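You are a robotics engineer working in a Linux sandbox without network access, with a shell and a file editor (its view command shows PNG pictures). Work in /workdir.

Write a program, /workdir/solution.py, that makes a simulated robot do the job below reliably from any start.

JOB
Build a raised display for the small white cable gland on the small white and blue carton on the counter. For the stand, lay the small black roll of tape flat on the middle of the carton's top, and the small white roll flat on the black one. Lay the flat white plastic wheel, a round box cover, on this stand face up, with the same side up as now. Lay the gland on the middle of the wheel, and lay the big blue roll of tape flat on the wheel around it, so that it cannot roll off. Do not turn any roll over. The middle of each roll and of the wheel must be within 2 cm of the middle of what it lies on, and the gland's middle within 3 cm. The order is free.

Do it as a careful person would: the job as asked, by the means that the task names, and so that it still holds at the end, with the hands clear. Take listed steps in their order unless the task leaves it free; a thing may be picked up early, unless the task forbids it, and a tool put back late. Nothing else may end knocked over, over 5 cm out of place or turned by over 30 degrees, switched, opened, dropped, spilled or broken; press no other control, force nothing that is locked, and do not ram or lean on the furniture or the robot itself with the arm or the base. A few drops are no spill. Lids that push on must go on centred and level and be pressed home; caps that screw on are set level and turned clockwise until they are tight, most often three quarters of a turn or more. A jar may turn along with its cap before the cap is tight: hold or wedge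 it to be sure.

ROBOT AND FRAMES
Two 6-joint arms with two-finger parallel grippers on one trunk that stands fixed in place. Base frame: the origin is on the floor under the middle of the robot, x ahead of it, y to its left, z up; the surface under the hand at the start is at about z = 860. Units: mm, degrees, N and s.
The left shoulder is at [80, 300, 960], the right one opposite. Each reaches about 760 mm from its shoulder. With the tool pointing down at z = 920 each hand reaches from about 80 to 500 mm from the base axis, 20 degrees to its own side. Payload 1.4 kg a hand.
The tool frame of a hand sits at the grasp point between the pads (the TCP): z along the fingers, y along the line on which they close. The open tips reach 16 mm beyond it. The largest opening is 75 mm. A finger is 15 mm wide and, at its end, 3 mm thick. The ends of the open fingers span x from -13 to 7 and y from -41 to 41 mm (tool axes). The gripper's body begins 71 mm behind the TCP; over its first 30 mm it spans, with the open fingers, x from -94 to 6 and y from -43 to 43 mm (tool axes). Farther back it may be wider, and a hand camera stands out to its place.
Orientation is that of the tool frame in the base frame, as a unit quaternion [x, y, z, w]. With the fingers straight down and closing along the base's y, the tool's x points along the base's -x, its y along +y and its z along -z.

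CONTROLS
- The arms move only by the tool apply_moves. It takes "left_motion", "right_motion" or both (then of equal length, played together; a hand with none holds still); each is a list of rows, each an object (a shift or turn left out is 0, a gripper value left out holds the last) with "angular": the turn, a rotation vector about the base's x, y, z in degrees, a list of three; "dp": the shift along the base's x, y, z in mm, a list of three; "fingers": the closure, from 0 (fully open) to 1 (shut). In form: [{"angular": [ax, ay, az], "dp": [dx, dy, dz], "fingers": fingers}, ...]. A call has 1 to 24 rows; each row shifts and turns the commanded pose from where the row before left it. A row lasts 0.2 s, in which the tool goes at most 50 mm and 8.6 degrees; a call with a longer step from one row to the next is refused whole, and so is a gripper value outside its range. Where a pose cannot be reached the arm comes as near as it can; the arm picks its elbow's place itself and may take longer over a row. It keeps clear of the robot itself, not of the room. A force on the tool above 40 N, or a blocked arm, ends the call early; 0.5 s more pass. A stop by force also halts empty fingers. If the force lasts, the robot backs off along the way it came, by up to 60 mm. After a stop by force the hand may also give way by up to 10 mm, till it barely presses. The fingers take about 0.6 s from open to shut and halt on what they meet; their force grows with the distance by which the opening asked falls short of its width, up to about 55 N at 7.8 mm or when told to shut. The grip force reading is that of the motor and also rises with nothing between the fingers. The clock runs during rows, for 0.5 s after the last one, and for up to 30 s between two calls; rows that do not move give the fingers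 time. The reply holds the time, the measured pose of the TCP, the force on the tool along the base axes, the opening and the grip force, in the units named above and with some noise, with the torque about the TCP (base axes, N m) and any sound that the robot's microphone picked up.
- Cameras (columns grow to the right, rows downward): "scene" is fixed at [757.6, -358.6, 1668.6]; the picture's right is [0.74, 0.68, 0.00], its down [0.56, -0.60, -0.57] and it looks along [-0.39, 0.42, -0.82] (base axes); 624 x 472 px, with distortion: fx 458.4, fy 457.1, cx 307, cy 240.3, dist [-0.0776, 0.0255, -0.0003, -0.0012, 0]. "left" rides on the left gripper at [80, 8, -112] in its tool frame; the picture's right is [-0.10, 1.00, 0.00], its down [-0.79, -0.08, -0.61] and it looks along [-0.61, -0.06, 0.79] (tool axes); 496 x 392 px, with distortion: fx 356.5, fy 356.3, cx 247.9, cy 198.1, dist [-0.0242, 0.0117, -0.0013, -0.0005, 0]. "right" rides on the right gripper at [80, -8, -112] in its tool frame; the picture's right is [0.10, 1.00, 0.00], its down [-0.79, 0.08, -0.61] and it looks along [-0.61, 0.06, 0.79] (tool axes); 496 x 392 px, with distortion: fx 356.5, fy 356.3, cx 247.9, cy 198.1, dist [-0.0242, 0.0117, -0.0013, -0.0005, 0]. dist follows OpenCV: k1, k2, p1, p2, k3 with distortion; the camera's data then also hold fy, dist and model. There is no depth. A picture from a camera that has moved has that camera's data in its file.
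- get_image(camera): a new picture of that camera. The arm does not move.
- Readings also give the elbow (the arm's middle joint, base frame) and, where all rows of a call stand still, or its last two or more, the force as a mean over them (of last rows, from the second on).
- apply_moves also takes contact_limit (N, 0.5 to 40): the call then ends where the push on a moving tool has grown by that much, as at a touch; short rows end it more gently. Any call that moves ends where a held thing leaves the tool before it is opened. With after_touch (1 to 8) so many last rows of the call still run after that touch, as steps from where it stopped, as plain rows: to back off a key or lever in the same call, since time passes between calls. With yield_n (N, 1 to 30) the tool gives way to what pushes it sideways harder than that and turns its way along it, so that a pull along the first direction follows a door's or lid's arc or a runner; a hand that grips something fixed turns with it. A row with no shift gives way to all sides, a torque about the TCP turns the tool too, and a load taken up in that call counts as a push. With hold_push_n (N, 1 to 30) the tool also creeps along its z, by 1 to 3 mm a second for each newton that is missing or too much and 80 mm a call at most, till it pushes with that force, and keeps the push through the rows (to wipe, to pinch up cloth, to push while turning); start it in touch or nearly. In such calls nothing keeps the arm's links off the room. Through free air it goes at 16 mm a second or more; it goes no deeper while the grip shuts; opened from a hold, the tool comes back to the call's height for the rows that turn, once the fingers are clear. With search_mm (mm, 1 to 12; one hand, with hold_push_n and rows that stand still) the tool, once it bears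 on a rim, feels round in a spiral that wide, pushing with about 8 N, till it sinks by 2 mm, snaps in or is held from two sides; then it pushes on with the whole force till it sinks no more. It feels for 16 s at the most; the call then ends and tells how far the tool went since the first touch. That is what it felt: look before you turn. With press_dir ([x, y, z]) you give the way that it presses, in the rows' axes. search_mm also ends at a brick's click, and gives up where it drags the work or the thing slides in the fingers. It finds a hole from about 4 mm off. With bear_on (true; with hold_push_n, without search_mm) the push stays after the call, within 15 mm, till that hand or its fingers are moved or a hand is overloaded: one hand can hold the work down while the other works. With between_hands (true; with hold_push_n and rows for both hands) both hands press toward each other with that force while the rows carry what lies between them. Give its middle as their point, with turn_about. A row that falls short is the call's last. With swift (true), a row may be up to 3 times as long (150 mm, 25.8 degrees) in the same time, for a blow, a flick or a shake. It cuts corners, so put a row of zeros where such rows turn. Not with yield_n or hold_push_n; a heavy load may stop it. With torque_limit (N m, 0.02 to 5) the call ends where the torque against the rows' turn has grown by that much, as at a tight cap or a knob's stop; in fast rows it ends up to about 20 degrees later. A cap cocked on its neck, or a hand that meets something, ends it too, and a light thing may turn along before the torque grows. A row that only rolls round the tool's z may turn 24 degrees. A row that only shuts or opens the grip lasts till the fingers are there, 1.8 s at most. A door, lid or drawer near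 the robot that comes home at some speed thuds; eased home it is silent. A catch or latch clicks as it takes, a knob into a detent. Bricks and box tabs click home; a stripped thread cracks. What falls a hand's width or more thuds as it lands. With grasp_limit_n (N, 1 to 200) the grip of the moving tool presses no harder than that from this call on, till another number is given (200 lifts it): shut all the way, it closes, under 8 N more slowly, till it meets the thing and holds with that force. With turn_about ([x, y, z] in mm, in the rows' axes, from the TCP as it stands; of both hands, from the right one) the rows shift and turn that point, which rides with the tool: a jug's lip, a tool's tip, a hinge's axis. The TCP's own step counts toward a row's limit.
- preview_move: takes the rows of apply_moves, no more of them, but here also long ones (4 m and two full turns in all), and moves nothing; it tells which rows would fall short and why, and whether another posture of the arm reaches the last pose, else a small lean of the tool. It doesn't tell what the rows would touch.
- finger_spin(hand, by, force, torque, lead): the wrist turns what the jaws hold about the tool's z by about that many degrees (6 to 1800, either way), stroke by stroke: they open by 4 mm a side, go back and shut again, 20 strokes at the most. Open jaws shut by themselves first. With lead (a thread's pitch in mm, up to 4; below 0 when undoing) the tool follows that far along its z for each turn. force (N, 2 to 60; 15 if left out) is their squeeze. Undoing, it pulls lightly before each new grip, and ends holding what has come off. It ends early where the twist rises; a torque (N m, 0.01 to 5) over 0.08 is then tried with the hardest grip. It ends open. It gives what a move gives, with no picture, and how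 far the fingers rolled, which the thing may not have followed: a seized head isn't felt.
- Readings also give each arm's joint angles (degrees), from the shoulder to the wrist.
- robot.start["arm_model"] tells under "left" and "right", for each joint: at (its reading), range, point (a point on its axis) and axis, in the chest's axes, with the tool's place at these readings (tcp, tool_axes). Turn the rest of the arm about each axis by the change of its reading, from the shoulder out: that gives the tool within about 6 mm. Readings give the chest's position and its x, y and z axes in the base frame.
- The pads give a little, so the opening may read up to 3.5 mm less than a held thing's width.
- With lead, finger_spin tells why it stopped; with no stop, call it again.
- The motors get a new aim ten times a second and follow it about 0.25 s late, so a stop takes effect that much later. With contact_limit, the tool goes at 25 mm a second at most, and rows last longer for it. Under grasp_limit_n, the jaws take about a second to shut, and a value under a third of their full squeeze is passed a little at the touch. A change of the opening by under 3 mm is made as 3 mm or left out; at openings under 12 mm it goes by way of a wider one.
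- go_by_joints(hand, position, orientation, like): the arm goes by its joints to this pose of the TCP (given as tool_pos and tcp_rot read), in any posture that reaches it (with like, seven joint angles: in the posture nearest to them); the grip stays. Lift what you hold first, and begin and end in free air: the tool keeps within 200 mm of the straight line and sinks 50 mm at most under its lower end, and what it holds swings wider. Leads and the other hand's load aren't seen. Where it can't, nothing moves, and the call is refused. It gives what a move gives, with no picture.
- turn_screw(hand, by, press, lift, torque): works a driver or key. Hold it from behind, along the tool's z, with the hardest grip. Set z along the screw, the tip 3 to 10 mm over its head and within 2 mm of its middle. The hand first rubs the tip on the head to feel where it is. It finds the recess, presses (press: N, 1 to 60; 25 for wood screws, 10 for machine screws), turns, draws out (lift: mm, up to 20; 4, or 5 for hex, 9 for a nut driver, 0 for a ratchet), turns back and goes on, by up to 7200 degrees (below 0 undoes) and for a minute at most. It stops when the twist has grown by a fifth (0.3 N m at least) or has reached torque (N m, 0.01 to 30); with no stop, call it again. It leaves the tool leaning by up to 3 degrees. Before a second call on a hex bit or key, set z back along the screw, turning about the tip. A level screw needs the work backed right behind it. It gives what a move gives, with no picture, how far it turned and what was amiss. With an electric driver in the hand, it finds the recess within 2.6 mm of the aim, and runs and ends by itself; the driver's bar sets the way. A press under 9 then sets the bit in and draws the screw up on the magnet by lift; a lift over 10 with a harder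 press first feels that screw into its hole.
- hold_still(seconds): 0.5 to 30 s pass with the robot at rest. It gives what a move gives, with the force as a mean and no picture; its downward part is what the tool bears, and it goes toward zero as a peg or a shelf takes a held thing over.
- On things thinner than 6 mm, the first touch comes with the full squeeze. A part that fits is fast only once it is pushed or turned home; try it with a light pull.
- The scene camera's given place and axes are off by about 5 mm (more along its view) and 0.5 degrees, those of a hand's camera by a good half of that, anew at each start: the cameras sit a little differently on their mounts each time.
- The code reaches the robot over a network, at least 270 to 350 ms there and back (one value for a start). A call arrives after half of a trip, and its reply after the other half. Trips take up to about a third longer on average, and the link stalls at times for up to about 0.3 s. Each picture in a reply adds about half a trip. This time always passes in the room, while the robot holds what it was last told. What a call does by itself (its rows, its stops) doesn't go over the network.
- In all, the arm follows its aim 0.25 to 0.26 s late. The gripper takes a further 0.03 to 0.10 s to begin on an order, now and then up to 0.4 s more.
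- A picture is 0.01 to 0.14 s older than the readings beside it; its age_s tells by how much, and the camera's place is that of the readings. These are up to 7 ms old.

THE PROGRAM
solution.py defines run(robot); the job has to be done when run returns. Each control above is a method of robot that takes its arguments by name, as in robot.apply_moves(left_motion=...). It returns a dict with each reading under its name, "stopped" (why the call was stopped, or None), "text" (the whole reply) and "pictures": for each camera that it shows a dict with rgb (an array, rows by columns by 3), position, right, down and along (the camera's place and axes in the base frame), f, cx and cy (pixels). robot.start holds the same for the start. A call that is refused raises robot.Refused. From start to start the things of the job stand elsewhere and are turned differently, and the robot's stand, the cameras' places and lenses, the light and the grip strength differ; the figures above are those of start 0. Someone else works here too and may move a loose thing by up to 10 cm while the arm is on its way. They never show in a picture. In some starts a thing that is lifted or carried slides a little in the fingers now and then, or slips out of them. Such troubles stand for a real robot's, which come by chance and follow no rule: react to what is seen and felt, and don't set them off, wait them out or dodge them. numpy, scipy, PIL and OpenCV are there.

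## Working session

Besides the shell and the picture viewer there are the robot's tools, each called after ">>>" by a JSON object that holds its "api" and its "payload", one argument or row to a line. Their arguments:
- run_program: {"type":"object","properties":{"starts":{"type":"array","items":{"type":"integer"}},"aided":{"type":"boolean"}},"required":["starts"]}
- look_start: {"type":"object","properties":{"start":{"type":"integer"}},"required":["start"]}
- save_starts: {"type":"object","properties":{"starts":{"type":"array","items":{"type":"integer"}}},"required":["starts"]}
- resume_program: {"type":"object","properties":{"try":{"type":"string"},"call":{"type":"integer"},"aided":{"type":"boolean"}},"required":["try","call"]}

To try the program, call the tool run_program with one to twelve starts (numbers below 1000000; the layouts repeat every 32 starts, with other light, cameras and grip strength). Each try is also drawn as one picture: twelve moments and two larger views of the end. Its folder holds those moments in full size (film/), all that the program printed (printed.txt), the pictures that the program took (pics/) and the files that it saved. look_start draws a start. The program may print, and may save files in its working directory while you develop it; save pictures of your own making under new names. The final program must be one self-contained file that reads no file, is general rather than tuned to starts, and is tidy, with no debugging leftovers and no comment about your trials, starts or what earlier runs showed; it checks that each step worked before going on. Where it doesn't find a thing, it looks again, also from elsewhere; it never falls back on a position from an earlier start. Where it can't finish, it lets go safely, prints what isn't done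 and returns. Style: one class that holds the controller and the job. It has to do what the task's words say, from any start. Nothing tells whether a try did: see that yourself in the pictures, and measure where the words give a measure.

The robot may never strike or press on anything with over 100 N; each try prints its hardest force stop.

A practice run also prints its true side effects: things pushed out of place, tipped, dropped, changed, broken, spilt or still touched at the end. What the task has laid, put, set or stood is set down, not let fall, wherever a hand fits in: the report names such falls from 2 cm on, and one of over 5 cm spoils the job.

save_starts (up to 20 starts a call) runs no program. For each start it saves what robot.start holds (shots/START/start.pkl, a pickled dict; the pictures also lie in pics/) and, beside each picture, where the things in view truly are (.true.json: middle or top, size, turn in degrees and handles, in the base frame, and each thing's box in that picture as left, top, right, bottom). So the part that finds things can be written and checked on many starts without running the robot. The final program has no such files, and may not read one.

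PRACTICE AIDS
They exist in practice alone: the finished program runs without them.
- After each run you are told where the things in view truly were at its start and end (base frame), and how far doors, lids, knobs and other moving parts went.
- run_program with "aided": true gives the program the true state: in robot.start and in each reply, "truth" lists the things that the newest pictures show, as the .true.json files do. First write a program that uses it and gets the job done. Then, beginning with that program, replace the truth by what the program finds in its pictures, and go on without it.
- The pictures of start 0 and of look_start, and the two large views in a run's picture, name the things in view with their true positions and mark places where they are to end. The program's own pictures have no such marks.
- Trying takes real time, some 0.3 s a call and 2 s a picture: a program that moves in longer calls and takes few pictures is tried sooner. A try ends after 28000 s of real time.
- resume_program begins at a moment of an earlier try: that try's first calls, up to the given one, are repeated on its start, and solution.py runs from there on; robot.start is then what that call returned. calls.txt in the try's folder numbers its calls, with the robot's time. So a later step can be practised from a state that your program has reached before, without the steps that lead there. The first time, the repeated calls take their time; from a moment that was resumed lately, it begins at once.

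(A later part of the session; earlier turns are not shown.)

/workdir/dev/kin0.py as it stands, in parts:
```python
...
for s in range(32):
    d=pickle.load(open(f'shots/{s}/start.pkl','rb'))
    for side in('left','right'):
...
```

>>> {"api": "run_program", "payload": {
  "starts": [0],
  "aided": true
}}

```text
start 0: the program ran to its end; ended at 64 s after 51 calls; force stops 0; side effects: none; picture: runs/003_start0/film.png
truly, at the start (base frame, mm): insulating tape middle [471.0, 24.0, 869.0], turned -74.0 degrees; network plug box middle [624.0, 101.0, 890.0], turned 54.0 degrees; insulating tape middle [523.0, 299.0, 869.0], turned 131.0 degrees; white junction box cover middle [470.0, -120.0, 863.0], turned -90.0 degrees; cable gland middle [618.0, 200.0, 870.0], turned -91.0 degrees; masking tape middle [659.0, -71.0, 872.0], turned 176.0 degrees; remote rewind button middle [549.0, -391.0, 882.0], slid to -0.0 (shut 0.0, open 1.0); remote play button middle [549.0, -404.0, 882.0], slid to -0.0 (shut 0.0, open 1.0); remote minus button middle [562.0, -392.0, 882.0], slid to -0.0 (shut 0.0, open 1.0); remote forward button middle [549.0, -417.0, 882.0], slid to -0.0 (shut 0.0, open 1.0); remote zero button middle [562.0, -404.0, 882.0], slid to -0.0 (shut 0.0, open 1.0); remote seven button middle [575.0, -392.0, 882.0], slid to -0.0 (shut 0.0, open 1.0); remote plus button middle [562.0, -417.0, 882.0], slid to -0.0 (shut 0.0, open 1.0); remote eight button middle [575.0, -405.0, 882.0], slid to -0.0 (shut 0.0, open 1.0); remote four button middle [588.0, -392.0, 882.0], slid to -0.0 (shut 0.0, open 1.0); gland nut middle [588.0, 201.0, 868.0], turned -91.0 degrees
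truly, at the end (base frame, mm): insulating tape middle [471.0, 24.0, 869.0], turned -74.0 degrees; network plug box middle [624.0, 101.0, 890.0], turned 54.0 degrees; insulating tape middle [523.0, 299.0, 869.0], turned 131.0 degrees; white junction box cover middle [470.0, -120.0, 863.0], turned -90.0 degrees; cable gland middle [618.0, 200.0, 870.0], turned -91.0 degrees; masking tape middle [659.0, -71.0, 872.0], turned 176.0 degrees; remote rewind button middle [549.0, -391.0, 882.0], slid to -0.0 (shut 0.0, open 1.0); remote play button middle [549.0, -404.0, 882.0], slid to -0.0 (shut 0.0, open 1.0); remote forward button middle [549.0, -417.0, 882.0], slid to -0.0 (shut 0.0, open 1.0); remote minus button middle [562.0, -392.0, 882.0], slid to -0.0 (shut 0.0, open 1.0); remote zero button middle [562.0, -404.0, 882.0], slid to -0.0 (shut 0.0, open 1.0); remote plus button middle [562.0, -417.0, 882.0], slid to -0.0 (shut 0.0, open 1.0); remote seven button middle [575.0, -392.0, 882.0], slid to -0.0 (shut 0.0, open 1.0); remote eight button middle [575.0, -405.0, 882.0], slid to -0.0 (shut 0.0, open 1.0); remote nine button middle [575.0, -418.0, 882.0], slid to -0.0 (shut 0.0, open 1.0); remote four button middle [588.0, -392.0, 882.0], slid to -0.0 (shut 0.0, open 1.0)
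truly, parts that move: remote rewind button slides from 0 (shut) to 1 (open) mm: -0 at the start, -0 to -0 on the way, -0 at the end; remote play button slides from 0 (shut) to 1 (open) mm: -0 at the start, -0 to -0 on the way, -0 at the end; remote minus button slides from 0 (shut) to 1 (open) mm: -0 at the start, -0 to -0 on the way, -0 at the end; remote forward button slides from 0 (shut) to 1 (open) mm: -0 at the start, -0 to -0 on the way, -0 at the end; remote zero button slides from 0 (shut) to 1 (open) mm: -0 at the start, -0 to -0 on the way, -0 at the end; remote seven button slides from 0 (shut) to 1 (open) mm: -0 at the start, -0 to -0 on the way, -0 at the end; remote plus button slides from 0 (shut) to 1 (open) mm: -0 at the start, -0 to -0 on the way, -0 at the end; remote eight button slides from 0 (shut) to 1 (open) mm: -0 at the start, -0 to -0 on the way, -0 at the end
1. ] e [ 46.2 -42.7 -39. ] [  0.5  -1.  -10.1] F [5.5, 0.2, 2.0] g 74.9 0.0 q [-7.8 25.1 66.5 87.4 89.6  2.3]
45.0 l [0, 0, 3] [ 406.9  358.  1006. ] e [ 56.9  58.  -47. ] [-0.6 -0.9 13.7] F [5.4, 0.1, 1.2] g 74.9 0.1 q [-10.2  28.4  62.9  87.8  89.4   3.5]
46.1 l [0, 0, 3] [ 406.9  358.1 1005.9] e [ 56.9  58.1 -50.1] [-0.6 -0.9 13.7] F [2.8, 0.0, 0.9] g 74.9 0.1 q [-10.3  28.4  62.9  87.8  89.4   3.5]
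47.4 l [0, 0, 3] [ 406.9  358.  1006. ] e [ 56.9  58.  -53. ] [-0.6 -0.9 13.7] F [2.1, -0.2, -0.3] g 74.9 0.0 q [-10.2  28.4  62.9  87.9  89.4   3.5]
48.6 l [0, 0, -3] [ 406.9  358.  1006. ] e [ 56.9  58.  -50. ] [-0.6 -0.9 13.7] F [4.5, 1.2, 0.6] g 74.9 0.0 q [-10.2  28.4  62.9  87.8  89.4   3.5]
49.8 l [0, 0, -3] [ 406.7  358.2 1004.2] e [ 56.7  58.2 -48.8] [-0.6 -0.9 13.7] F [5.4, 1.2, 2.1] g 74.9 0.1 q [-10.2  28.1  63.7  87.2  89.4   3.5]
51.1 l [0, 0, -3] [ 406.6  358.3 1001.3] e [ 56.6  58.3 -48.7] [-0.6 -0.9 13.7] F [4.2, -0.1, 2.2] g 74.9 0.0 q [-10.3  28.   64.6  86.5  89.4   3.5]
52.4 l [0, 3, 0] [ 406.4  360.1 1001.1] e [ 56.4  57.1 -48.9] [-0.6 -1.  14. ] F [4.2, 0.2, 1.3] g 74.9 0.0 q [-10.6  28.   64.6  86.5  89.4   3.4]
53.6 l [0, 3, 0] [ 405.9  362.8 1001.2] e [ 55.9  56.8 -48.8] [-0.6 -1.  14.2] F [0.5, 0.2, -1.1] g 74.9 0.0 q [-11.   28.   64.5  86.5  89.4   3.2]
54.9 l [0, 3, 0] [ 405.3  365.8 1001.4] e [ 55.3  56.8 -48.6] [-0.6 -1.  14.2] F [-2.4, -0.8, -2.7] g 74.9 0.1 q [-11.4  28.   64.4  86.6  89.4   2.8]
56.1 l [0, -3, 0] [ 405.8  364.8 1001.5] e [ 55.8  58.8 -48.5] [-0.6 -1.  14.1] F [3.1, 0.7, 0.8] g 74.9 0.1 q [-11.2  28.   64.5  86.5  89.4   2.8]
57.4 l [0, -3, 0] [ 406.   363.3 1001.4] e [ 56.   60.3 -48.6] [-0.6 -1.  14.1] F [1.6, 1.1, -0.1] g 74.9 0.2 q [-11.   28.   64.5  86.5  89.4   3.1]
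58.6 l [0, -3, 0] [ 406.3  360.3 1000.8] e [ 56.3  60.3 -49.2] [-0.6 -1.  14.1] F [4.1, 1.5, 1.9] g 74.9 0.1 q [-10.6  27.9  64.7  86.3  89.4   3.5]
59.8 l [3, 0, 0] [ 407.9  359.9 1002.3] e [ 54.9  59.9 -47.7] [-0.6 -1.4 14.1] F [-3.3, -0.5, -1.4] g 74.9 0.2 q [-10.5  28.   64.3  86.4  89.4   3.6]
61.0 l [3, 0, 0] [ 411.1  360.1 1005.2] e [ 55.1  60.1 -44.8] [-0.6 -2.1 14.1] F [-5.8, -0.4, -2.3] g 74.9 0.1 q [-10.5  28.3  63.   86.7  89.4   3.6]
62.3 l [-3, 0, 0] [ 410.3  360.  1004.7] e [ 57.3  60.  -45.3] [-0.5 -2.  14.1] F [1.9, 1.0, 1.7] g 74.9 0.0 q [-10.5  28.2  63.3  86.6  89.4   3.6]
63.5 l [-3, 0, 0] [ 407.3  359.7 1000.8] e [ 57.3  59.7 -49.2] [-0.6 -1.  14.1] F [4.4, 0.1, 2.1] g 74.9 0.0 q [-10.5  28.1  64.4  86.4  89.4   3.6]
```

```bash
cd /workdir; ls runs/003_start0 runs/003_start0/* | head -40; head -60 runs/003_start0/printed.txt | cut -c1-260; head -5 runs/003_start0/calls.txt | cut -c1-300
```

```text
runs/003_start0/calls.txt
runs/003_start0/film.png
runs/003_start0/log.pkl
runs/003_start0/printed.txt
runs/003_start0/solution.py

runs/003_start0:
calls.txt
film
film.png
log.pkl
pics
printed.txt
solution.py

runs/003_start0/film:
00_0s.png
01_4s.png
02_10s.png
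03_17s.png
04_23s.png
05_30s.png
06_37s.png
07_43s.png
08_49s.png
09_54s.png
10_60s.png
11_64s.png

runs/003_start0/pics:
000_left.json
000_left.png
000_right.json
000_right.png
000_scene.json
000_scene.png
003_scene.json
003_scene.png
005_left.json
005_left.png
dict_keys(['stopped', 'text', 'time_s', 'left_tool_pos', 'left_tcp_rot', 'left_ft_force', 'left_moment', 'left_finger_gap', 'left_finger_force', 'left_joint angles', 'left_elbow', 'right_tool_pos', 'right_tcp_rot', 'right_ft_force', 'right_moment', 'right_fing
[0.6 0.3 0.4] [ 0.3 26.4  0.  92.9 60.9 90.3 -0.2]
[ 0.2 -0.   0.2] [ 0.2 26.7  0.  93.2 59.7 90.5 -0.2]
1.7 l go [ 396.   299.7 1006.9] e [ 0.5  0.4 -1.8] [0.  0.1 0. ] F [-3.1, 0.7, -2.2] g 74.9 0.1 q [ 0.3 25.5 67.1 87.6 90.4 -0.2]
time_s: 1.7
left_tool_pos: [396.0, 299.7, 1006.9]
left_tcp_rot: [0.005, 1.0, 0.003, -0.003]
left_ft_force: [-3.1, 0.7, -2.2]
left_moment: [-0.02, -0.01, 0.02]
left_finger_gap: 74.9
left_finger_force: 0.1
left_joint angles: [0.3, 25.5, 0.0, 67.1, 87.6, 90.4, -0.2]
left_elbow: [194.0, 299.0, 1198.0]
right_tool_pos: [398.4, -299.9, 884.9]
right_tcp_rot: [-0.004, 1.0, -0.004, 0.003]
right_ft_force: [0.2, 0.0, 0.2]
right_moment: [0.0, -0.01, -0.03]
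right_finger_gap: 74.9
right_finger_force: 0.0
right_joint angles: [0.2, 26.7, 0.0, 93.2, 59.7, 90.4, -0.2]
right_elbow: [199.0, -299.0, 1195.9]
left joints allow a turn about the tool's z of: [120.0, -120.0]
chest position: [-0.1, -0.1, 960.3]
chest axes: [[1.0, 0.0, 0.0], [0.0, 1.0, 0.0], [0.0, 0.0, 1.0]] dict_keys(['stopped', 'text', 'time_s', 'left_tool_pos', 'left_tcp_rot', 'left_ft_force', 'left_moment', 'left_finger_gap', 'left_finger_force', 'left_joint angles', 'left_elbow', 'right_tool_pos'
3.6 r go [ 397.1 -300.  1004.2] e [-1.3  0.1 -0.7] [0. 0. 0.] F [-4.0, 0.8, -1.9] g 74.9 0.1 q [ 0.2 25.  68.3 86.3 90.4 -0.2]
taken dict_keys(['stopped', 'text', 'taken', 'truth', 'pictures'])
5.2 l go [ 384.8  285.3 1012.7] e [ 54.8  65.3 -37.3] [ 0.4 -0.2 20.2] F [4.7, -0.1, 1.7] g 74.9 0.1 q [ 3.  22.6 69.9 87.4 90.4 -1.7]
7.3 l go [432.8 215.3 992.4] e [ 52.8  65.3 -37.6] [-3.9  2.3 18.9] F [3.6, -0.8, 1.5] g 74.9 0.0 q [10.8 21.2 75.8 68.8 86.9  5.7]
9.7 l go [381.8 125.4 986.6] e [ 51.8  65.4 -33.4] [-1.7  0.3 19.5] F [-7.5, 4.8, -4.6] g 74.9 0.0 q [25.8 25.2 71.5 77.9 90.7 25.3]
12.2 l go [ 501.1  164.7 1022.4] e [ 51.1  64.7 -37.6] [-8.6  3.7 17.3] F [0.0, -1.2, 0.3] g 74.9 0.0 q [14.9 25.5 65.9 59.2 87.9 15.2]
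14.3 l go [552.4 162.6 963.5] e [ 52.4  62.6 -36.5] [-12.4   6.   14.2] F [4.8, -1.5, 1.1] g 74.9 0.2 q [11.8 23.9 88.3 23.7 81.  10.3]
17.4 l go [384.2 163.9 960.5] e [ 54.2  63.9 -39.5] [-2.1  2.7 19.7] F [7.2, -2.4, 1.8] g 74.9 0.1 q [21.6 19.  85.9 66.3 85.4 -8.1]
20.2 l go [451.3 314.2 965.7] e [ 51.3  64.2 -34.3] [-1.9  1.9 19.5] F [-5.0, -1.1, -2.3] g 74.9 0.1 q [ -1.9  29.1  70.2  73.8  82.5 -31.7]
23.3 l go [ 408.5  358.2 1002.9] e [ 58.5  58.2 -47.1] [-0.6 -0.8 13.6] F [2.1, -0.1, -0.5] g 74.9 0.2 q [-10.2  28.8  62.9  87.5  89.4   3.3]
25.2 r go [ 373.1 -268.6 1019.3] e [ 43.1 -48.6 -30.7] [  0.   -0.6 -15. ] F [3.2, -0.4, 1.3] g 74.9 0.1 q [ 6.4 19.8 72.2 87.4 90.2 -3.6]
27.3 r go [ 421.8 -200.   998.3] e [ 41.8 -50.  -31.7] [  2.8   1.4 -14.4] F [3.6, 0.2, 0.6] g 74.9 0.0 q [14.  19.1 77.3 68.9 87.9  4.1]
29.6 r go [ 368.9 -109.3  991.2] e [ 38.9 -49.3 -28.8] [  1.5  -0.1 -14.4] F [-3.0, -1.6, -2.7] g 74.9 0.0 q [29.3 24.5 71.4 78.5 90.9 23.7]
32.1 r go [ 489.7 -148.3 1027.1] e [ 39.7 -48.3 -32.9] [  6.3   2.7 -13.3] F [3.9, 1.2, 1.4] g 74.9 0.1 q [18.1 24.3 66.6 59.6 89.7 13.3]
34.2 r go [ 540.4 -147.1  969.1] e [ 40.4 -47.1 -30.9] [  8.9   4.6 -11. ] F [3.2, 0.1, 0.8] g 74.9 0.1 q [14.8 21.9 89.8 24.1 83.5  7.6]
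37.4 r go [ 371.8 -148.8  966.1] e [ 41.8 -48.8 -33.9] [  1.8   2.  -14.7] F [0.7, 0.8, -1.1] g 74.9 0.0 q [25.  17.4 86.8 66.7 85.7 -9.6]
40.1 r go [ 440.2 -299.6  973.2] e [ 40.2 -49.6 -26.8] [  1.5   1.1 -14.8] F [-5.8, 0.7, -2.2] g 74.9 0.0 q [  0.5  25.5  73.7  73.4  82.7 -34.1]
43.2 r go [ 396.2 -342.7 1011. ] e [ 46.2 -42.7 -39. ] [  0.5  -1.  -10.1] F [5.5, 0.2, 2.0] g 74.9 0.0 q [-7.8 25.1 66.5 87.4 89.6  2.3]
45.0 l [0, 0, 3] [ 406.9  358.  1006. ] e [ 56.9  58.  -47. ] [-0.6 -0.9 13.7] F [5.4, 0.1, 1.2] g 74.9 0.1 q [-10.2  28.4  62.9  87.8  89.4   3.5]
46.1 l [0, 0, 3] [ 406.9  358.1 1005.9] e [ 56.9  58.1 -50.1] [-0.6 -0.9 13.7] F [2.8, 0.0, 0.9] g 74.9 0.1 q [-10.3  28.4  62.9  87.8  89.4   3.5]
47.4 l [0, 0, 3] [ 406.9  358.  1006. ] e [ 56.9  58.  -53. ] [-0.6 -0.9 13.7] F [2.1, -0.2, -0.3] g 74.9 0.0 q [-10.2  28.4  62.9  87.9  89.4   3.5]
48.6 l [0, 0, -3] [ 406.9  358.  1006. ] e [ 56.9  58.  -50. ] [-0.6 -0.9 13.7] F [4.5, 1.2, 0.6] g 74.9 0.0 q [-10.2  28.4  62.9  87.8  89.4   3.5]
49.8 l [0, 0, -3] [ 406.7  358.2 1004.2] e [ 56.7  58.2 -48.8] [-0.6 -0.9 13.7] F [5.4, 1.2, 2.1] g 74.9 0.1 q [-10.2  28.1  63.7  87.2  89.4   3.5]
51.1 l [0, 0, -3] [ 406.6  358.3 1001.3] e [ 56.6  58.3 -48.7] [-0.6 -0.9 13.7] F [4.2, -0.1, 2.2] g 74.9 0.0 q [-10.3  28.   64.6  86.5  89.4   3.5]
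52.4 l [0, 3, 0] [ 406.4  360.1 1001.1] e [ 56.4  57.1 -48.9] [-0.6 -1.  14. ] F [4.2, 0.2, 1.3] g 74.9 0.0 q [-10.6  28.   64.6  86.5  89.4   3.4]
53.6 l [0, 3, 0] [ 405.9  362.8 1001.2] e [ 55.9  56.8 -48.8] [-0.6 -1.  14.2] F [0.5, 0.2, -1.1] g 74.9 0.0 q [-11.   28.   64.5  86.5  89.4   3.2]
54.9 l [0, 3, 0] [ 405.3  365.8 1001.4] e [ 55.3  56.8 -48.6] [-0.6 -1.  14.2] F [-2.4, -0.8, -2.7] g 74.9 0.1 q [-11.4  28.   64.4  86.6  89.4   2.8]
56.1 l [0, -3, 0] [ 405.8  364.8 1001.5] e [ 55.8  58.8 -48.5] [-0.6 -1.  14.1] F [3.1, 0.7, 0.8] g 74.9 0.1 q [-11.2  28.   64.5  86.5  89.4   2.8]
57.4 l [0, -3, 0] [ 406.   363.3 1001.4] e [ 56.   60.3 -48.6] [-0.6 -1.  14.1] F [1.6, 1.1, -0.1] g 74.9 0.2 q [-11.   28.   64.5  86.5  89.4   3.1]
58.6 l [0, -3, 0] [ 406.3  360.3 1000.8] e [ 56.3  60.3 -49.2] [-0.6 -1.  14.1] F [4.1, 1.5, 1.9] g 74.9 0.1 q [-10.6  27.9  64.7  86.3  89.4   3.5]
59.8 l [3, 0, 0] [ 407.9  359.9 1002.3] e [ 54.9  59.9 -47.7] [-0.6 -1.4 14.1] F [-3.3, -0.5, -1.4] g 74.9 0.2 q [-10.5  28.   64.3  86.4  89.4   3.6]
61.0 l [3, 0, 0] [ 411.1  360.1 1005.2] e [ 55.1  60.1 -44.8] [-0.6 -2.1 14.1] F [-5.8, -0.4, -2.3] g 74.9 0.1 q [-10.5  28.3  63.   86.7  89.4   3.6]
62.3 l [-3, 0, 0] [ 410.3  360.  1004.7] e [ 57.3  60.  -45.3] [-0.5 -2.  14.1] F [1.9, 1.0, 1.7] g 74.9 0.0 q [-10.5  28.2  63.3  86.6  89.4   3.6]
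63.5 l [-3, 0, 0] [ 407.3  359.7 1000.8] e [ 57.3  59.7 -49.2] [-0.6 -1.  14.1] F [4.4, 0.1, 2.1] g 74.9 0.0 q [-10.5  28.1  64.4  86.4  89.4   3.6]
1 1.7 s apply_moves
2 3.6 s apply_moves
3 3.9 s get_image
4 5.2 s apply_moves
5 5.5 s get_image
```

```bash
cd /workdir; cat > dev/l1.py <<'E'
import pickle,numpy as np,cv2
L=pickle.load(open('runs/003_start0/log.pkl','rb'))
for i in (4,18):
    r=L[i][1];print([l for l in r['text'].split('\n') if not l.startswith(('left_','right_','chest'))],[k for k in r if not k.startswith(('left_','right_','chest'))])
print(L[5][1]['truth'][:2])
ims=[]
for e in L[4:]:
    for c,p in e[1]['pictures'].items(): ims.append(p['rgb'][::-1,::-1,::-1])
print(len(ims))
cv2.imwrite('viz/a.png',np.vstack([np.hstack(ims[i:i+4]) for i in range(0,16,4)]))
E
python3 dev/l1.py
```

```text
['time_s: 5.2', 'left hand out of reach, approached as far as the arm can: row 2 (row 2: joint 4 at its end (1 is at the shoulder); short by 23.0 mm and 5.0 degrees)', "left joints allow a turn about the tool's z of: [120.0, -120.0]"] ['stopped', 'text', 'time_s', 'left hand out of reach, approached as far as the arm can', "left joints allow a turn about the tool's z of", 'truth', 'pictures']
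['time_s: 23.3', 'left hand out of reach, approached as far as the arm can: row 9 (row 9: joint 4 at its end (1 is at the shoulder); short by 10.0 mm and 6.0 degrees)', "left joints allow a turn about the tool's z of: [120.0, -120.0]"] ['stopped', 'text', 'time_s', 'left hand out of reach, approached as far as the arm can', "left joints allow a turn about the tool's z of", 'truth', 'pictures']
[{'name': 'insulating tape', 'centre': [471.0, 24.0, 869.0], 'size': [62.0, 62.0, 19.0], 'yaw': -74.0, 'tilt': 0, 'foot_top_z': [860.0, 879.0]}, {'name': 'network plug box', 'centre': [624.0, 101.0, 890.0], 'size': [110.0, 70.0, 60.0], 'yaw': 54.0, 'tilt': 0, 'foot_top_z': [860.0, 920.0]}]
16
```

View /workdir/viz/a.png

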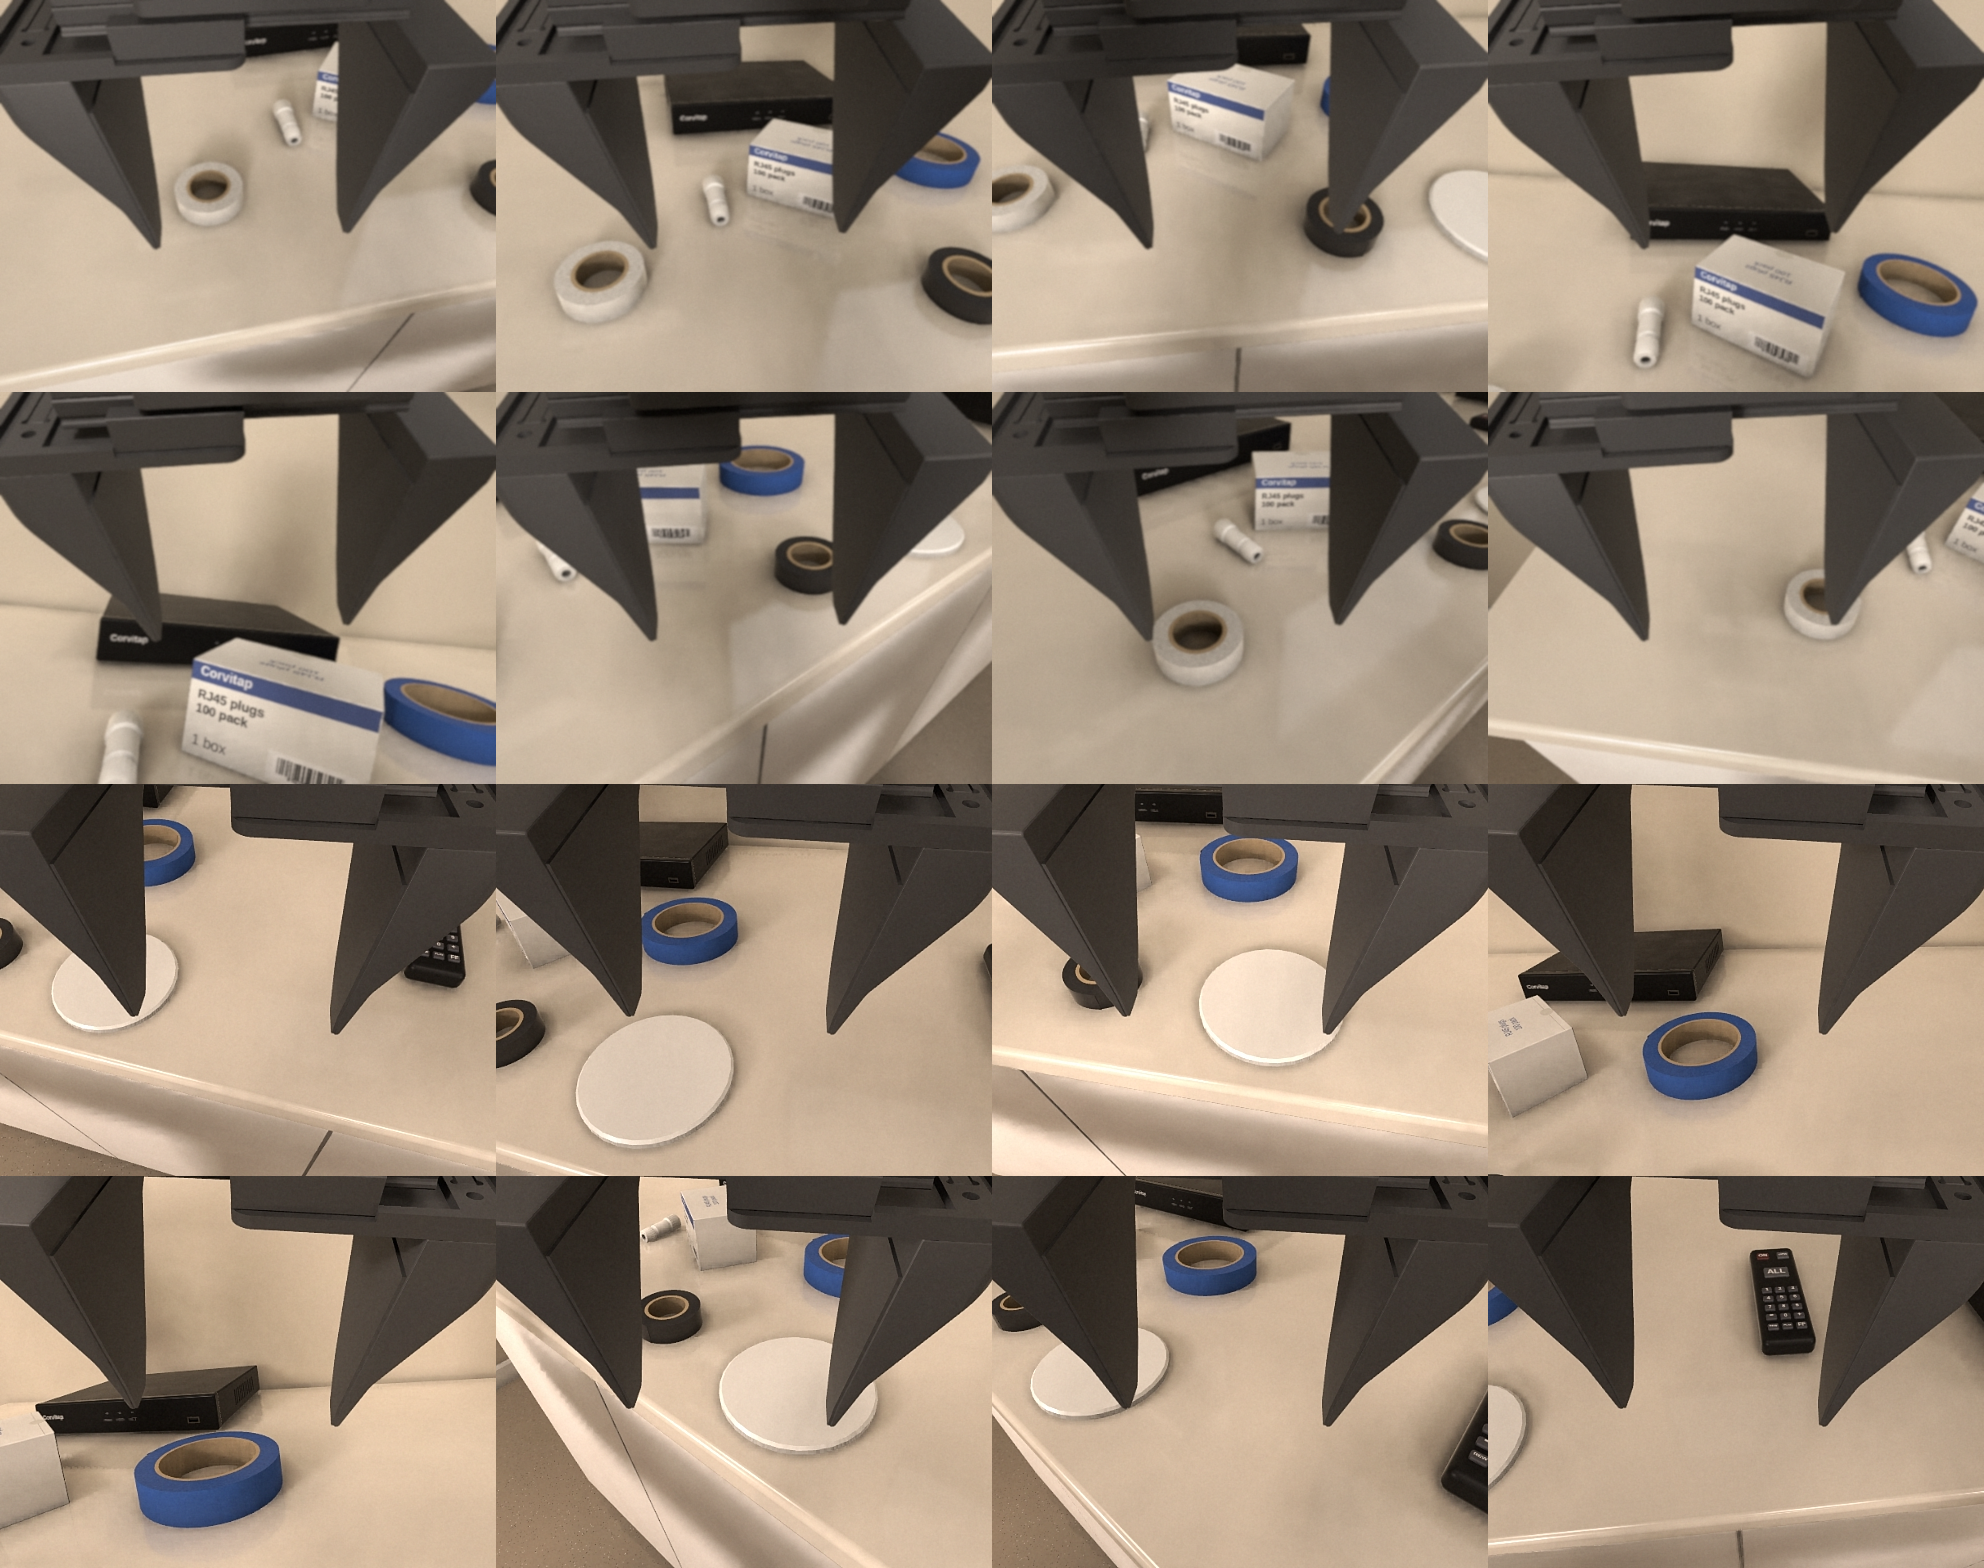

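```bash
cd /workdir; cat > dev/vis0.py <<'E'
import numpy as np, cv2
from scipy.spatial.transform import Rotation as Ro
def rv(v): return cv2.Rodrigues(np.radians(np.array(v,float)))[0]
class Cam:
    def __init__(s,p):
        s.p=np.array(p['position'],float);R=np.array([p['right'],p['down'],p['along']]);u,_,v=np.linalg.svd(R);s.R=u@v
        s.k=(p['f'],p['fy'],p['cx'],p['cy']);s.d=p['dist'];s.rgb=p['rgb']
        s.im=cv2.GaussianBlur(np.sqrt(s.rgb.astype(np.float32)/255),(0,0),0.6)
    def proj(s,P,p=None,R=None):
        c=(P-(s.p if p is None else p))@(s.R if R is None else R).T
        z=np.maximum(c[...,2],1);x=np.clip(c[...,0]/z,-1.5,1.5);y=np.clip(c[...,1]/z,-1.5,1.5);r=x*x+y*y;k1,k2,p1,p2,k3=s.d
        g=1+r*(k1+r*(k2+r*k3))
        return np.stack([s.k[0]*(x*g+2*p1*x*y+p2*(r+2*x*x))+s.k[2],s.k[1]*(y*g+p1*(r+2*y*y)+2*p2*x*y)+s.k[3]],-1)
def circ(c,r,z,n=60):
    a=np.arange(n)*2*np.pi/n;e=np.stack([np.cos(a),np.sin(a),0*a],1)
    return np.array([c[0],c[1],z])+r*e,np.stack([-e[:,1],e[:,0],0*a],1),e
def seg(a,b,n):
    t=np.linspace(.08,.92,n)[:,None];return a+(b-a)*t,np.tile((b-a)/np.linalg.norm(b-a),(n,1))
def edges(t,eye):
    c=np.array(t['centre']);z0,z1=t['foot_top_z'];n=t['name'];out=[]
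    if n in('insulating tape','masking tape','white junction box cover'):
        r=t['size'][0]/2;P,T,e=circ(c,r,z1);k=((eye-P)*e).sum(1)>0
        out.append((P[~k],T[~k]) if n[0]=='w' else (P,T))
        P,T,e=circ(c,r,z0);out.append((P[k],T[k]))
    if n=='network plug box':
        R=rv([0,0,t['yaw']]);h=np.array(t['size'])/2;E=R.T@(eye-c)
        for i in range(3):
            j,k=(i+1)%3,(i+2)%3
            for a in(-1,1):
                for b in(-1,1):
                    if a*E[j]>h[j] or b*E[k]>h[k]:
                        p=np.zeros(3);p[j]=a*h[j];p[k]=b*h[k];q=p.copy();p[i]=-h[i];q[i]=h[i]
                        out.append(seg(c+R@p,c+R@q,14))
    return out
def finger_mask(side,pics):
    m=np.max([p['rgb'].max(2) for p in pics],0)<135
    return cv2.dilate(cv2.morphologyEx(m.astype(np.uint8),cv2.MORPH_OPEN,np.ones((3,3))),np.ones((9,9)))
def fitcam(cam,things,mask,x0,pivot,ranges=(14,10,7,5,3,2,2),sig=(15,15,15,6,6,6)):
    x=np.array(x0,float)
    def pose(x):
        D=rv(x[3:]);return pivot+D@(cam.p-pivot)+x[:3],cam.R@D.T
    for L in ranges:
        p,R=pose(x);E=sum([edges(t,p) for t in things],[]);P=np.vstack([e[0] for e in E]);T=np.vstack([e[1] for e in E])
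        u=cam.proj(P,p,R);t=cam.proj(P+T,p,R)-u;t/=np.linalg.norm(t,axis=1,keepdims=True)+1e-9;n=np.stack([-t[:,1],t[:,0]],1)
        H,W=cam.im.shape[:2];ok=(u[:,0]>3)&(u[:,0]<W-4)&(u[:,1]>3)&(u[:,1]<H-4);ok[ok]=mask[u[ok,1].astype(int),u[ok,0].astype(int)]==0
        P,u,n,t=P[ok],u[ok],n[ok],t[ok]
        if len(P)<20: return x,0,None,None
        o=np.arange(-L-1,L+1.01,.5);pr=0
        for a in(-1.5,0,1.5):
            g=(u[:,None]+o[None,:,None]*n[:,None]+a*t[:,None]).astype(np.float32);pr=pr+cv2.remap(cam.im,g[...,0],g[...,1],cv2.INTER_LINEAR,borderMode=cv2.BORDER_REPLICATE)/3
        e=np.linalg.norm(pr[:,2:]-pr[:,:-2],axis=2);o=o[1:-1]
        pk=(e[:,1:-1]>=e[:,2:])&(e[:,1:-1]>e[:,:-2]);sc=pk*np.sqrt(e[:,1:-1])*np.exp(-.5*(o[1:-1]/L)**2);k=sc.argmax(1)+1;i=np.arange(len(k))
        a,b,c=e[i,k-1],e[i,k],e[i,k+1];d=o[k]+.25*(a-c)/np.minimum(a-2*b+c,-1e-6);w0=np.clip(b/.02,0,1)*(sc.max(1)>0)
        J=np.stack([((cam.proj(P,*pose(x+.01*v))-u)*n).sum(1)/.01 for v in np.eye(6)],1);dx=np.zeros(6);pw=1/np.array(sig)**2
        for it in range(5):
            r=d-J@dx;w=w0/(1+(r/(.3*L))**2)**2/max(.5,.3*L)**2
            A=J.T@(J*w[:,None])+np.diag(pw);dx=np.linalg.solve(A,J.T@(w*d)-pw*x)
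        x+=dx
    return x,(w0*(abs(r)<.8)).sum()/len(P),np.sqrt(np.diag(np.linalg.inv(A))),(cam.proj(P,*pose(x)),pose(x))
def coarse(cam,things,mask,pivot):
    E=sum([edges(t,cam.p) for t in things],[]);P=np.vstack([e[0] for e in E]);T=np.vstack([e[1] for e in E])
    im=cv2.GaussianBlur(cam.im,(0,0),1.5);gx=cv2.Sobel(im,-1,1,0)/8;gy=cv2.Sobel(im,-1,0,1)/8;gx[mask>0]=0;gy[mask>0]=0
    res=[];g=np.arange(-8,8.1,.7)
    for c in np.arange(-6,6.1,2):
        for a in g:
            for b in g:
                w=cam.R.T@[a,b,c];D=rv(w);p=pivot+D@(cam.p-pivot);R=cam.R@D.T
                u=cam.proj(P,p,R);t=cam.proj(P+T,p,R)-u;t/=np.linalg.norm(t,axis=1,keepdims=True)+1e-9;u=u.astype(np.float32)[None]
                e=np.linalg.norm(cv2.remap(gx,u,None,1)[0]*t[:,1:]-cv2.remap(gy,u,None,1)[0]*t[:,:1],axis=1)
                res.append((np.minimum(e,.015).sum(),*w))
    res=np.array(res);return res[np.argsort(-res[:,0])[:6],1:]
E
cat > dev/l2.py <<'E'
import pickle,sys;sys.path.insert(0,'dev')
from vis0 import *
from lib0 import fk
np.set_printoptions(precision=1,suppress=True,linewidth=170)
import json
L=pickle.load(open(sys.argv[1]+'/log.pkl','rb'))
NAMES=('insulating tape','masking tape','white junction box cover','network plug box')
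things=[t for t in L[0][1]['truth'] if t['name'] in NAMES]
items=[];last=None
for e in L:
    if 'left_tool_pos' in e[1]: last=e[1]
    for c,p in e[1]['pictures'].items():
        if c!='scene' and e[0]!='start': items.append((c,p,last))
masks={h:finger_mask(h,[p for c,p,_ in items if c==h]) for h in('left','right')}
ims=[];out=[]
for h,p,r in items:
    cam=Cam(p);T=np.array(r[h+'_tool_pos']);Rt=Ro.from_quat(r[h+'_tcp_rot']).as_matrix()
    best=None
    for w in coarse(cam,things,masks[h],T):
        f=fitcam(cam,things,masks[h],[0,0,0,*w],T)
        if best is None or f[1]>best[1]: best=f
    x,q,sd,dd=best
    if sd is None: continue
    print(h[0],np.delete(r[h+'_joint angles'],2),'dp',x[:3],'dr',x[3:],'tool',Rt.T@x[3:],'q%.2f'%q,sd)
    out.append((h,r[h+'_joint angles'],T,Rt,x,q,sd))
    im=p['rgb'][:,:,::-1].copy()
    for u in dd[0]: cv2.circle(im,tuple((u*16).astype(int)),10,(0,0,255),-1,cv2.LINE_AA,4)
    ims.append(im[::-1,::-1])
while len(ims)%4: ims.append(ims[0]*0)
cv2.imwrite('viz/a.png',np.vstack([np.hstack(ims[i:i+4]) for i in range(0,len(ims),4)]))
pickle.dump(out,open(sys.argv[1]+'/poses.pkl','wb'))
E
time python3 dev/l2.py runs/003_start0
```

```text
l [ 3.  22.6 69.9 87.4 90.4 -1.7] dp [ 0.9 -0.8  0.6] dr [ 0.5 -3.2  0. ] tool [-0.7 -3.2 -0.1] q0.87 [0.5 0.6 0.6 0.1 0.2 0.1]
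l [10.8 21.2 75.8 68.8 86.9  5.7] dp [1.9 1.6 2.1] dr [-0.2 -3.  -0.5] tool [ 0.1 -2.9  0.8] q0.72 [0.3 0.3 0.2 0.1 0.1 0. ]
l [25.8 25.2 71.5 77.9 90.7 25.3] dp [0.4 1.3 3.8] dr [-1.5 -2.2 -0.9] tool [ 1.6 -2.2  0.9] q0.59 [0.2 0.5 0.3 0.1 0.1 0.1]
l [14.9 25.5 65.9 59.2 87.9 15.2] dp [-1.8 -0.2  5.3] dr [-0.2 -3.  -0.6] tool [ 0.6 -2.9  0.9] q0.69 [0.4 0.2 0.5 0.1 0.2 0.1]
l [11.8 23.9 88.3 23.7 81.  10.3] dp [-3.1 -0.5  6.5] dr [-0.  -3.2 -0.1] tool [ 0.2 -3.   1. ] q0.86 [0.2 0.2 0.2 0.  0.1 0.1]
l [21.6 19.  85.9 66.3 85.4 -8.1] dp [1.1 0.  4.2] dr [-0.6 -2.9 -0.7] tool [-0.8 -2.8  1. ] q0.64 [0.5 0.3 0.5 0.1 0.1 0.1]
l [ -1.9  29.1  70.2  73.8  82.5 -31.7] dp [1.  0.4 1.5] dr [ 0.2 -3.6 -0.2] tool [-1.9 -3.   0.7] q0.65 [0.3 0.1 0.5 0.1 0.1 0. ]
l [-10.2  28.8  62.9  87.5  89.4   3.3] dp [0.2 0.9 1. ] dr [ 1.1 -2.8 -0.3] tool [-0.4 -3.   0.4] q0.94 [0.8 0.7 1.2 0.2 0.3 0.1]
r [ 6.4 19.8 72.2 87.4 90.2 -3.6] dp [  4.4  -8.9 -15.4] dr [ 2.6 -0.6 -1. ] tool [-2.4 -1.1  1.1] q0.77 [0.5 0.4 1.2 0.2 0.1 0.1]
r [14.  19.1 77.3 68.9 87.9  4.1] dp [ 7.4 -5.7 -6.6] dr [ 0.9  0.8 -0.8] tool [-0.8  0.5  1. ] q0.78 [0.2 0.3 0.5 0.1 0.1 0. ]
r [29.3 24.5 71.4 78.5 90.9 23.7] dp [ 6.6 -5.8 -7.4] dr [ 0.6  0.8 -0.9] tool [-0.5  0.7  1. ] q0.79 [0.2 0.4 0.5 0.1 0.1 0.1]
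r [18.1 24.3 66.6 59.6 89.7 13.3] dp [ 7.5 -3.5 -4.3] dr [ 0.7  1.2 -0.5] tool [-0.4  1.   1. ] q0.98 [0.5 0.4 0.5 0.1 0.1 0.1]
r [14.8 21.9 89.8 24.1 83.5  7.6] dp [ 7.9 -3.1 -4.5] dr [ 0.7  1.  -0.2] tool [-0.4  0.7  0.8] q0.92 [0.4 0.3 0.4 0.1 0.1 0.1]
r [25.  17.4 86.8 66.7 85.7 -9.6] dp [ 7.5 -2.8 -7.1] dr [ 0.7  1.  -0.9] tool [-1.   0.4  1.1] q0.76 [0.2 0.3 0.4 0.1 0.1 0. ]
r [  0.5  25.5  73.7  73.4  82.7 -34.1] dp [ 7.4 -0.4 -5.3] dr [ 1.1  0.6 -0.7] tool [-1.1 -0.2  1. ] q0.81 [0.5 0.4 0.7 0.1 0.1 0.1]
r [-7.8 25.1 66.5 87.4 89.6  2.3] dp [-3.   3.9 -6.8] dr [-1.5 -2.9 -1.9] tool [ 1.  -3.2  1.9] q0.84 [4.9 8.2 7.5 1.7 1.7 1.1]
real	0m8.955s
user	0m8.986s
sys	0m0.124s
```

```bash
cd /workdir; cat > dev/l3.py <<'E'
import pickle,sys;sys.path.insert(0,'dev')
from vis0 import *
ims=[]
for s,z in ((1,860),(8,860),(27,860),(1,919)):
    d=pickle.load(open(f'shots/{s}/start.pkl','rb'));c=Cam(d['pictures']['scene'])
    X,Y=np.meshgrid(np.arange(1100,-200,-2.),np.arange(900,-900,-2.),indexing='ij')
    u=c.proj(np.stack([X,Y,0*X+z],-1)).astype(np.float32)
    im=cv2.remap(c.rgb[:,:,::-1],u,None,cv2.INTER_CUBIC)
    for x in range(-100,1100,100):
        cv2.line(im,(0,(1100-x)//2),(900,(1100-x)//2),(0,160,0),1);cv2.putText(im,str(x),(0,(1100-x)//2),0,.45,(0,255,255))
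    for y in range(-800,900,200):
        cv2.line(im,((900-y)//2,0),((900-y)//2,700),(0,160,0),1);cv2.putText(im,str(y),((900-y)//2,12),0,.45,(0,255,255))
    ims.append(im)
cv2.imwrite('viz/a.png',np.vstack([np.hstack(ims[:2]),np.hstack(ims[2:])]))
E
python3 dev/l3.py
```

```text
(no output)
```

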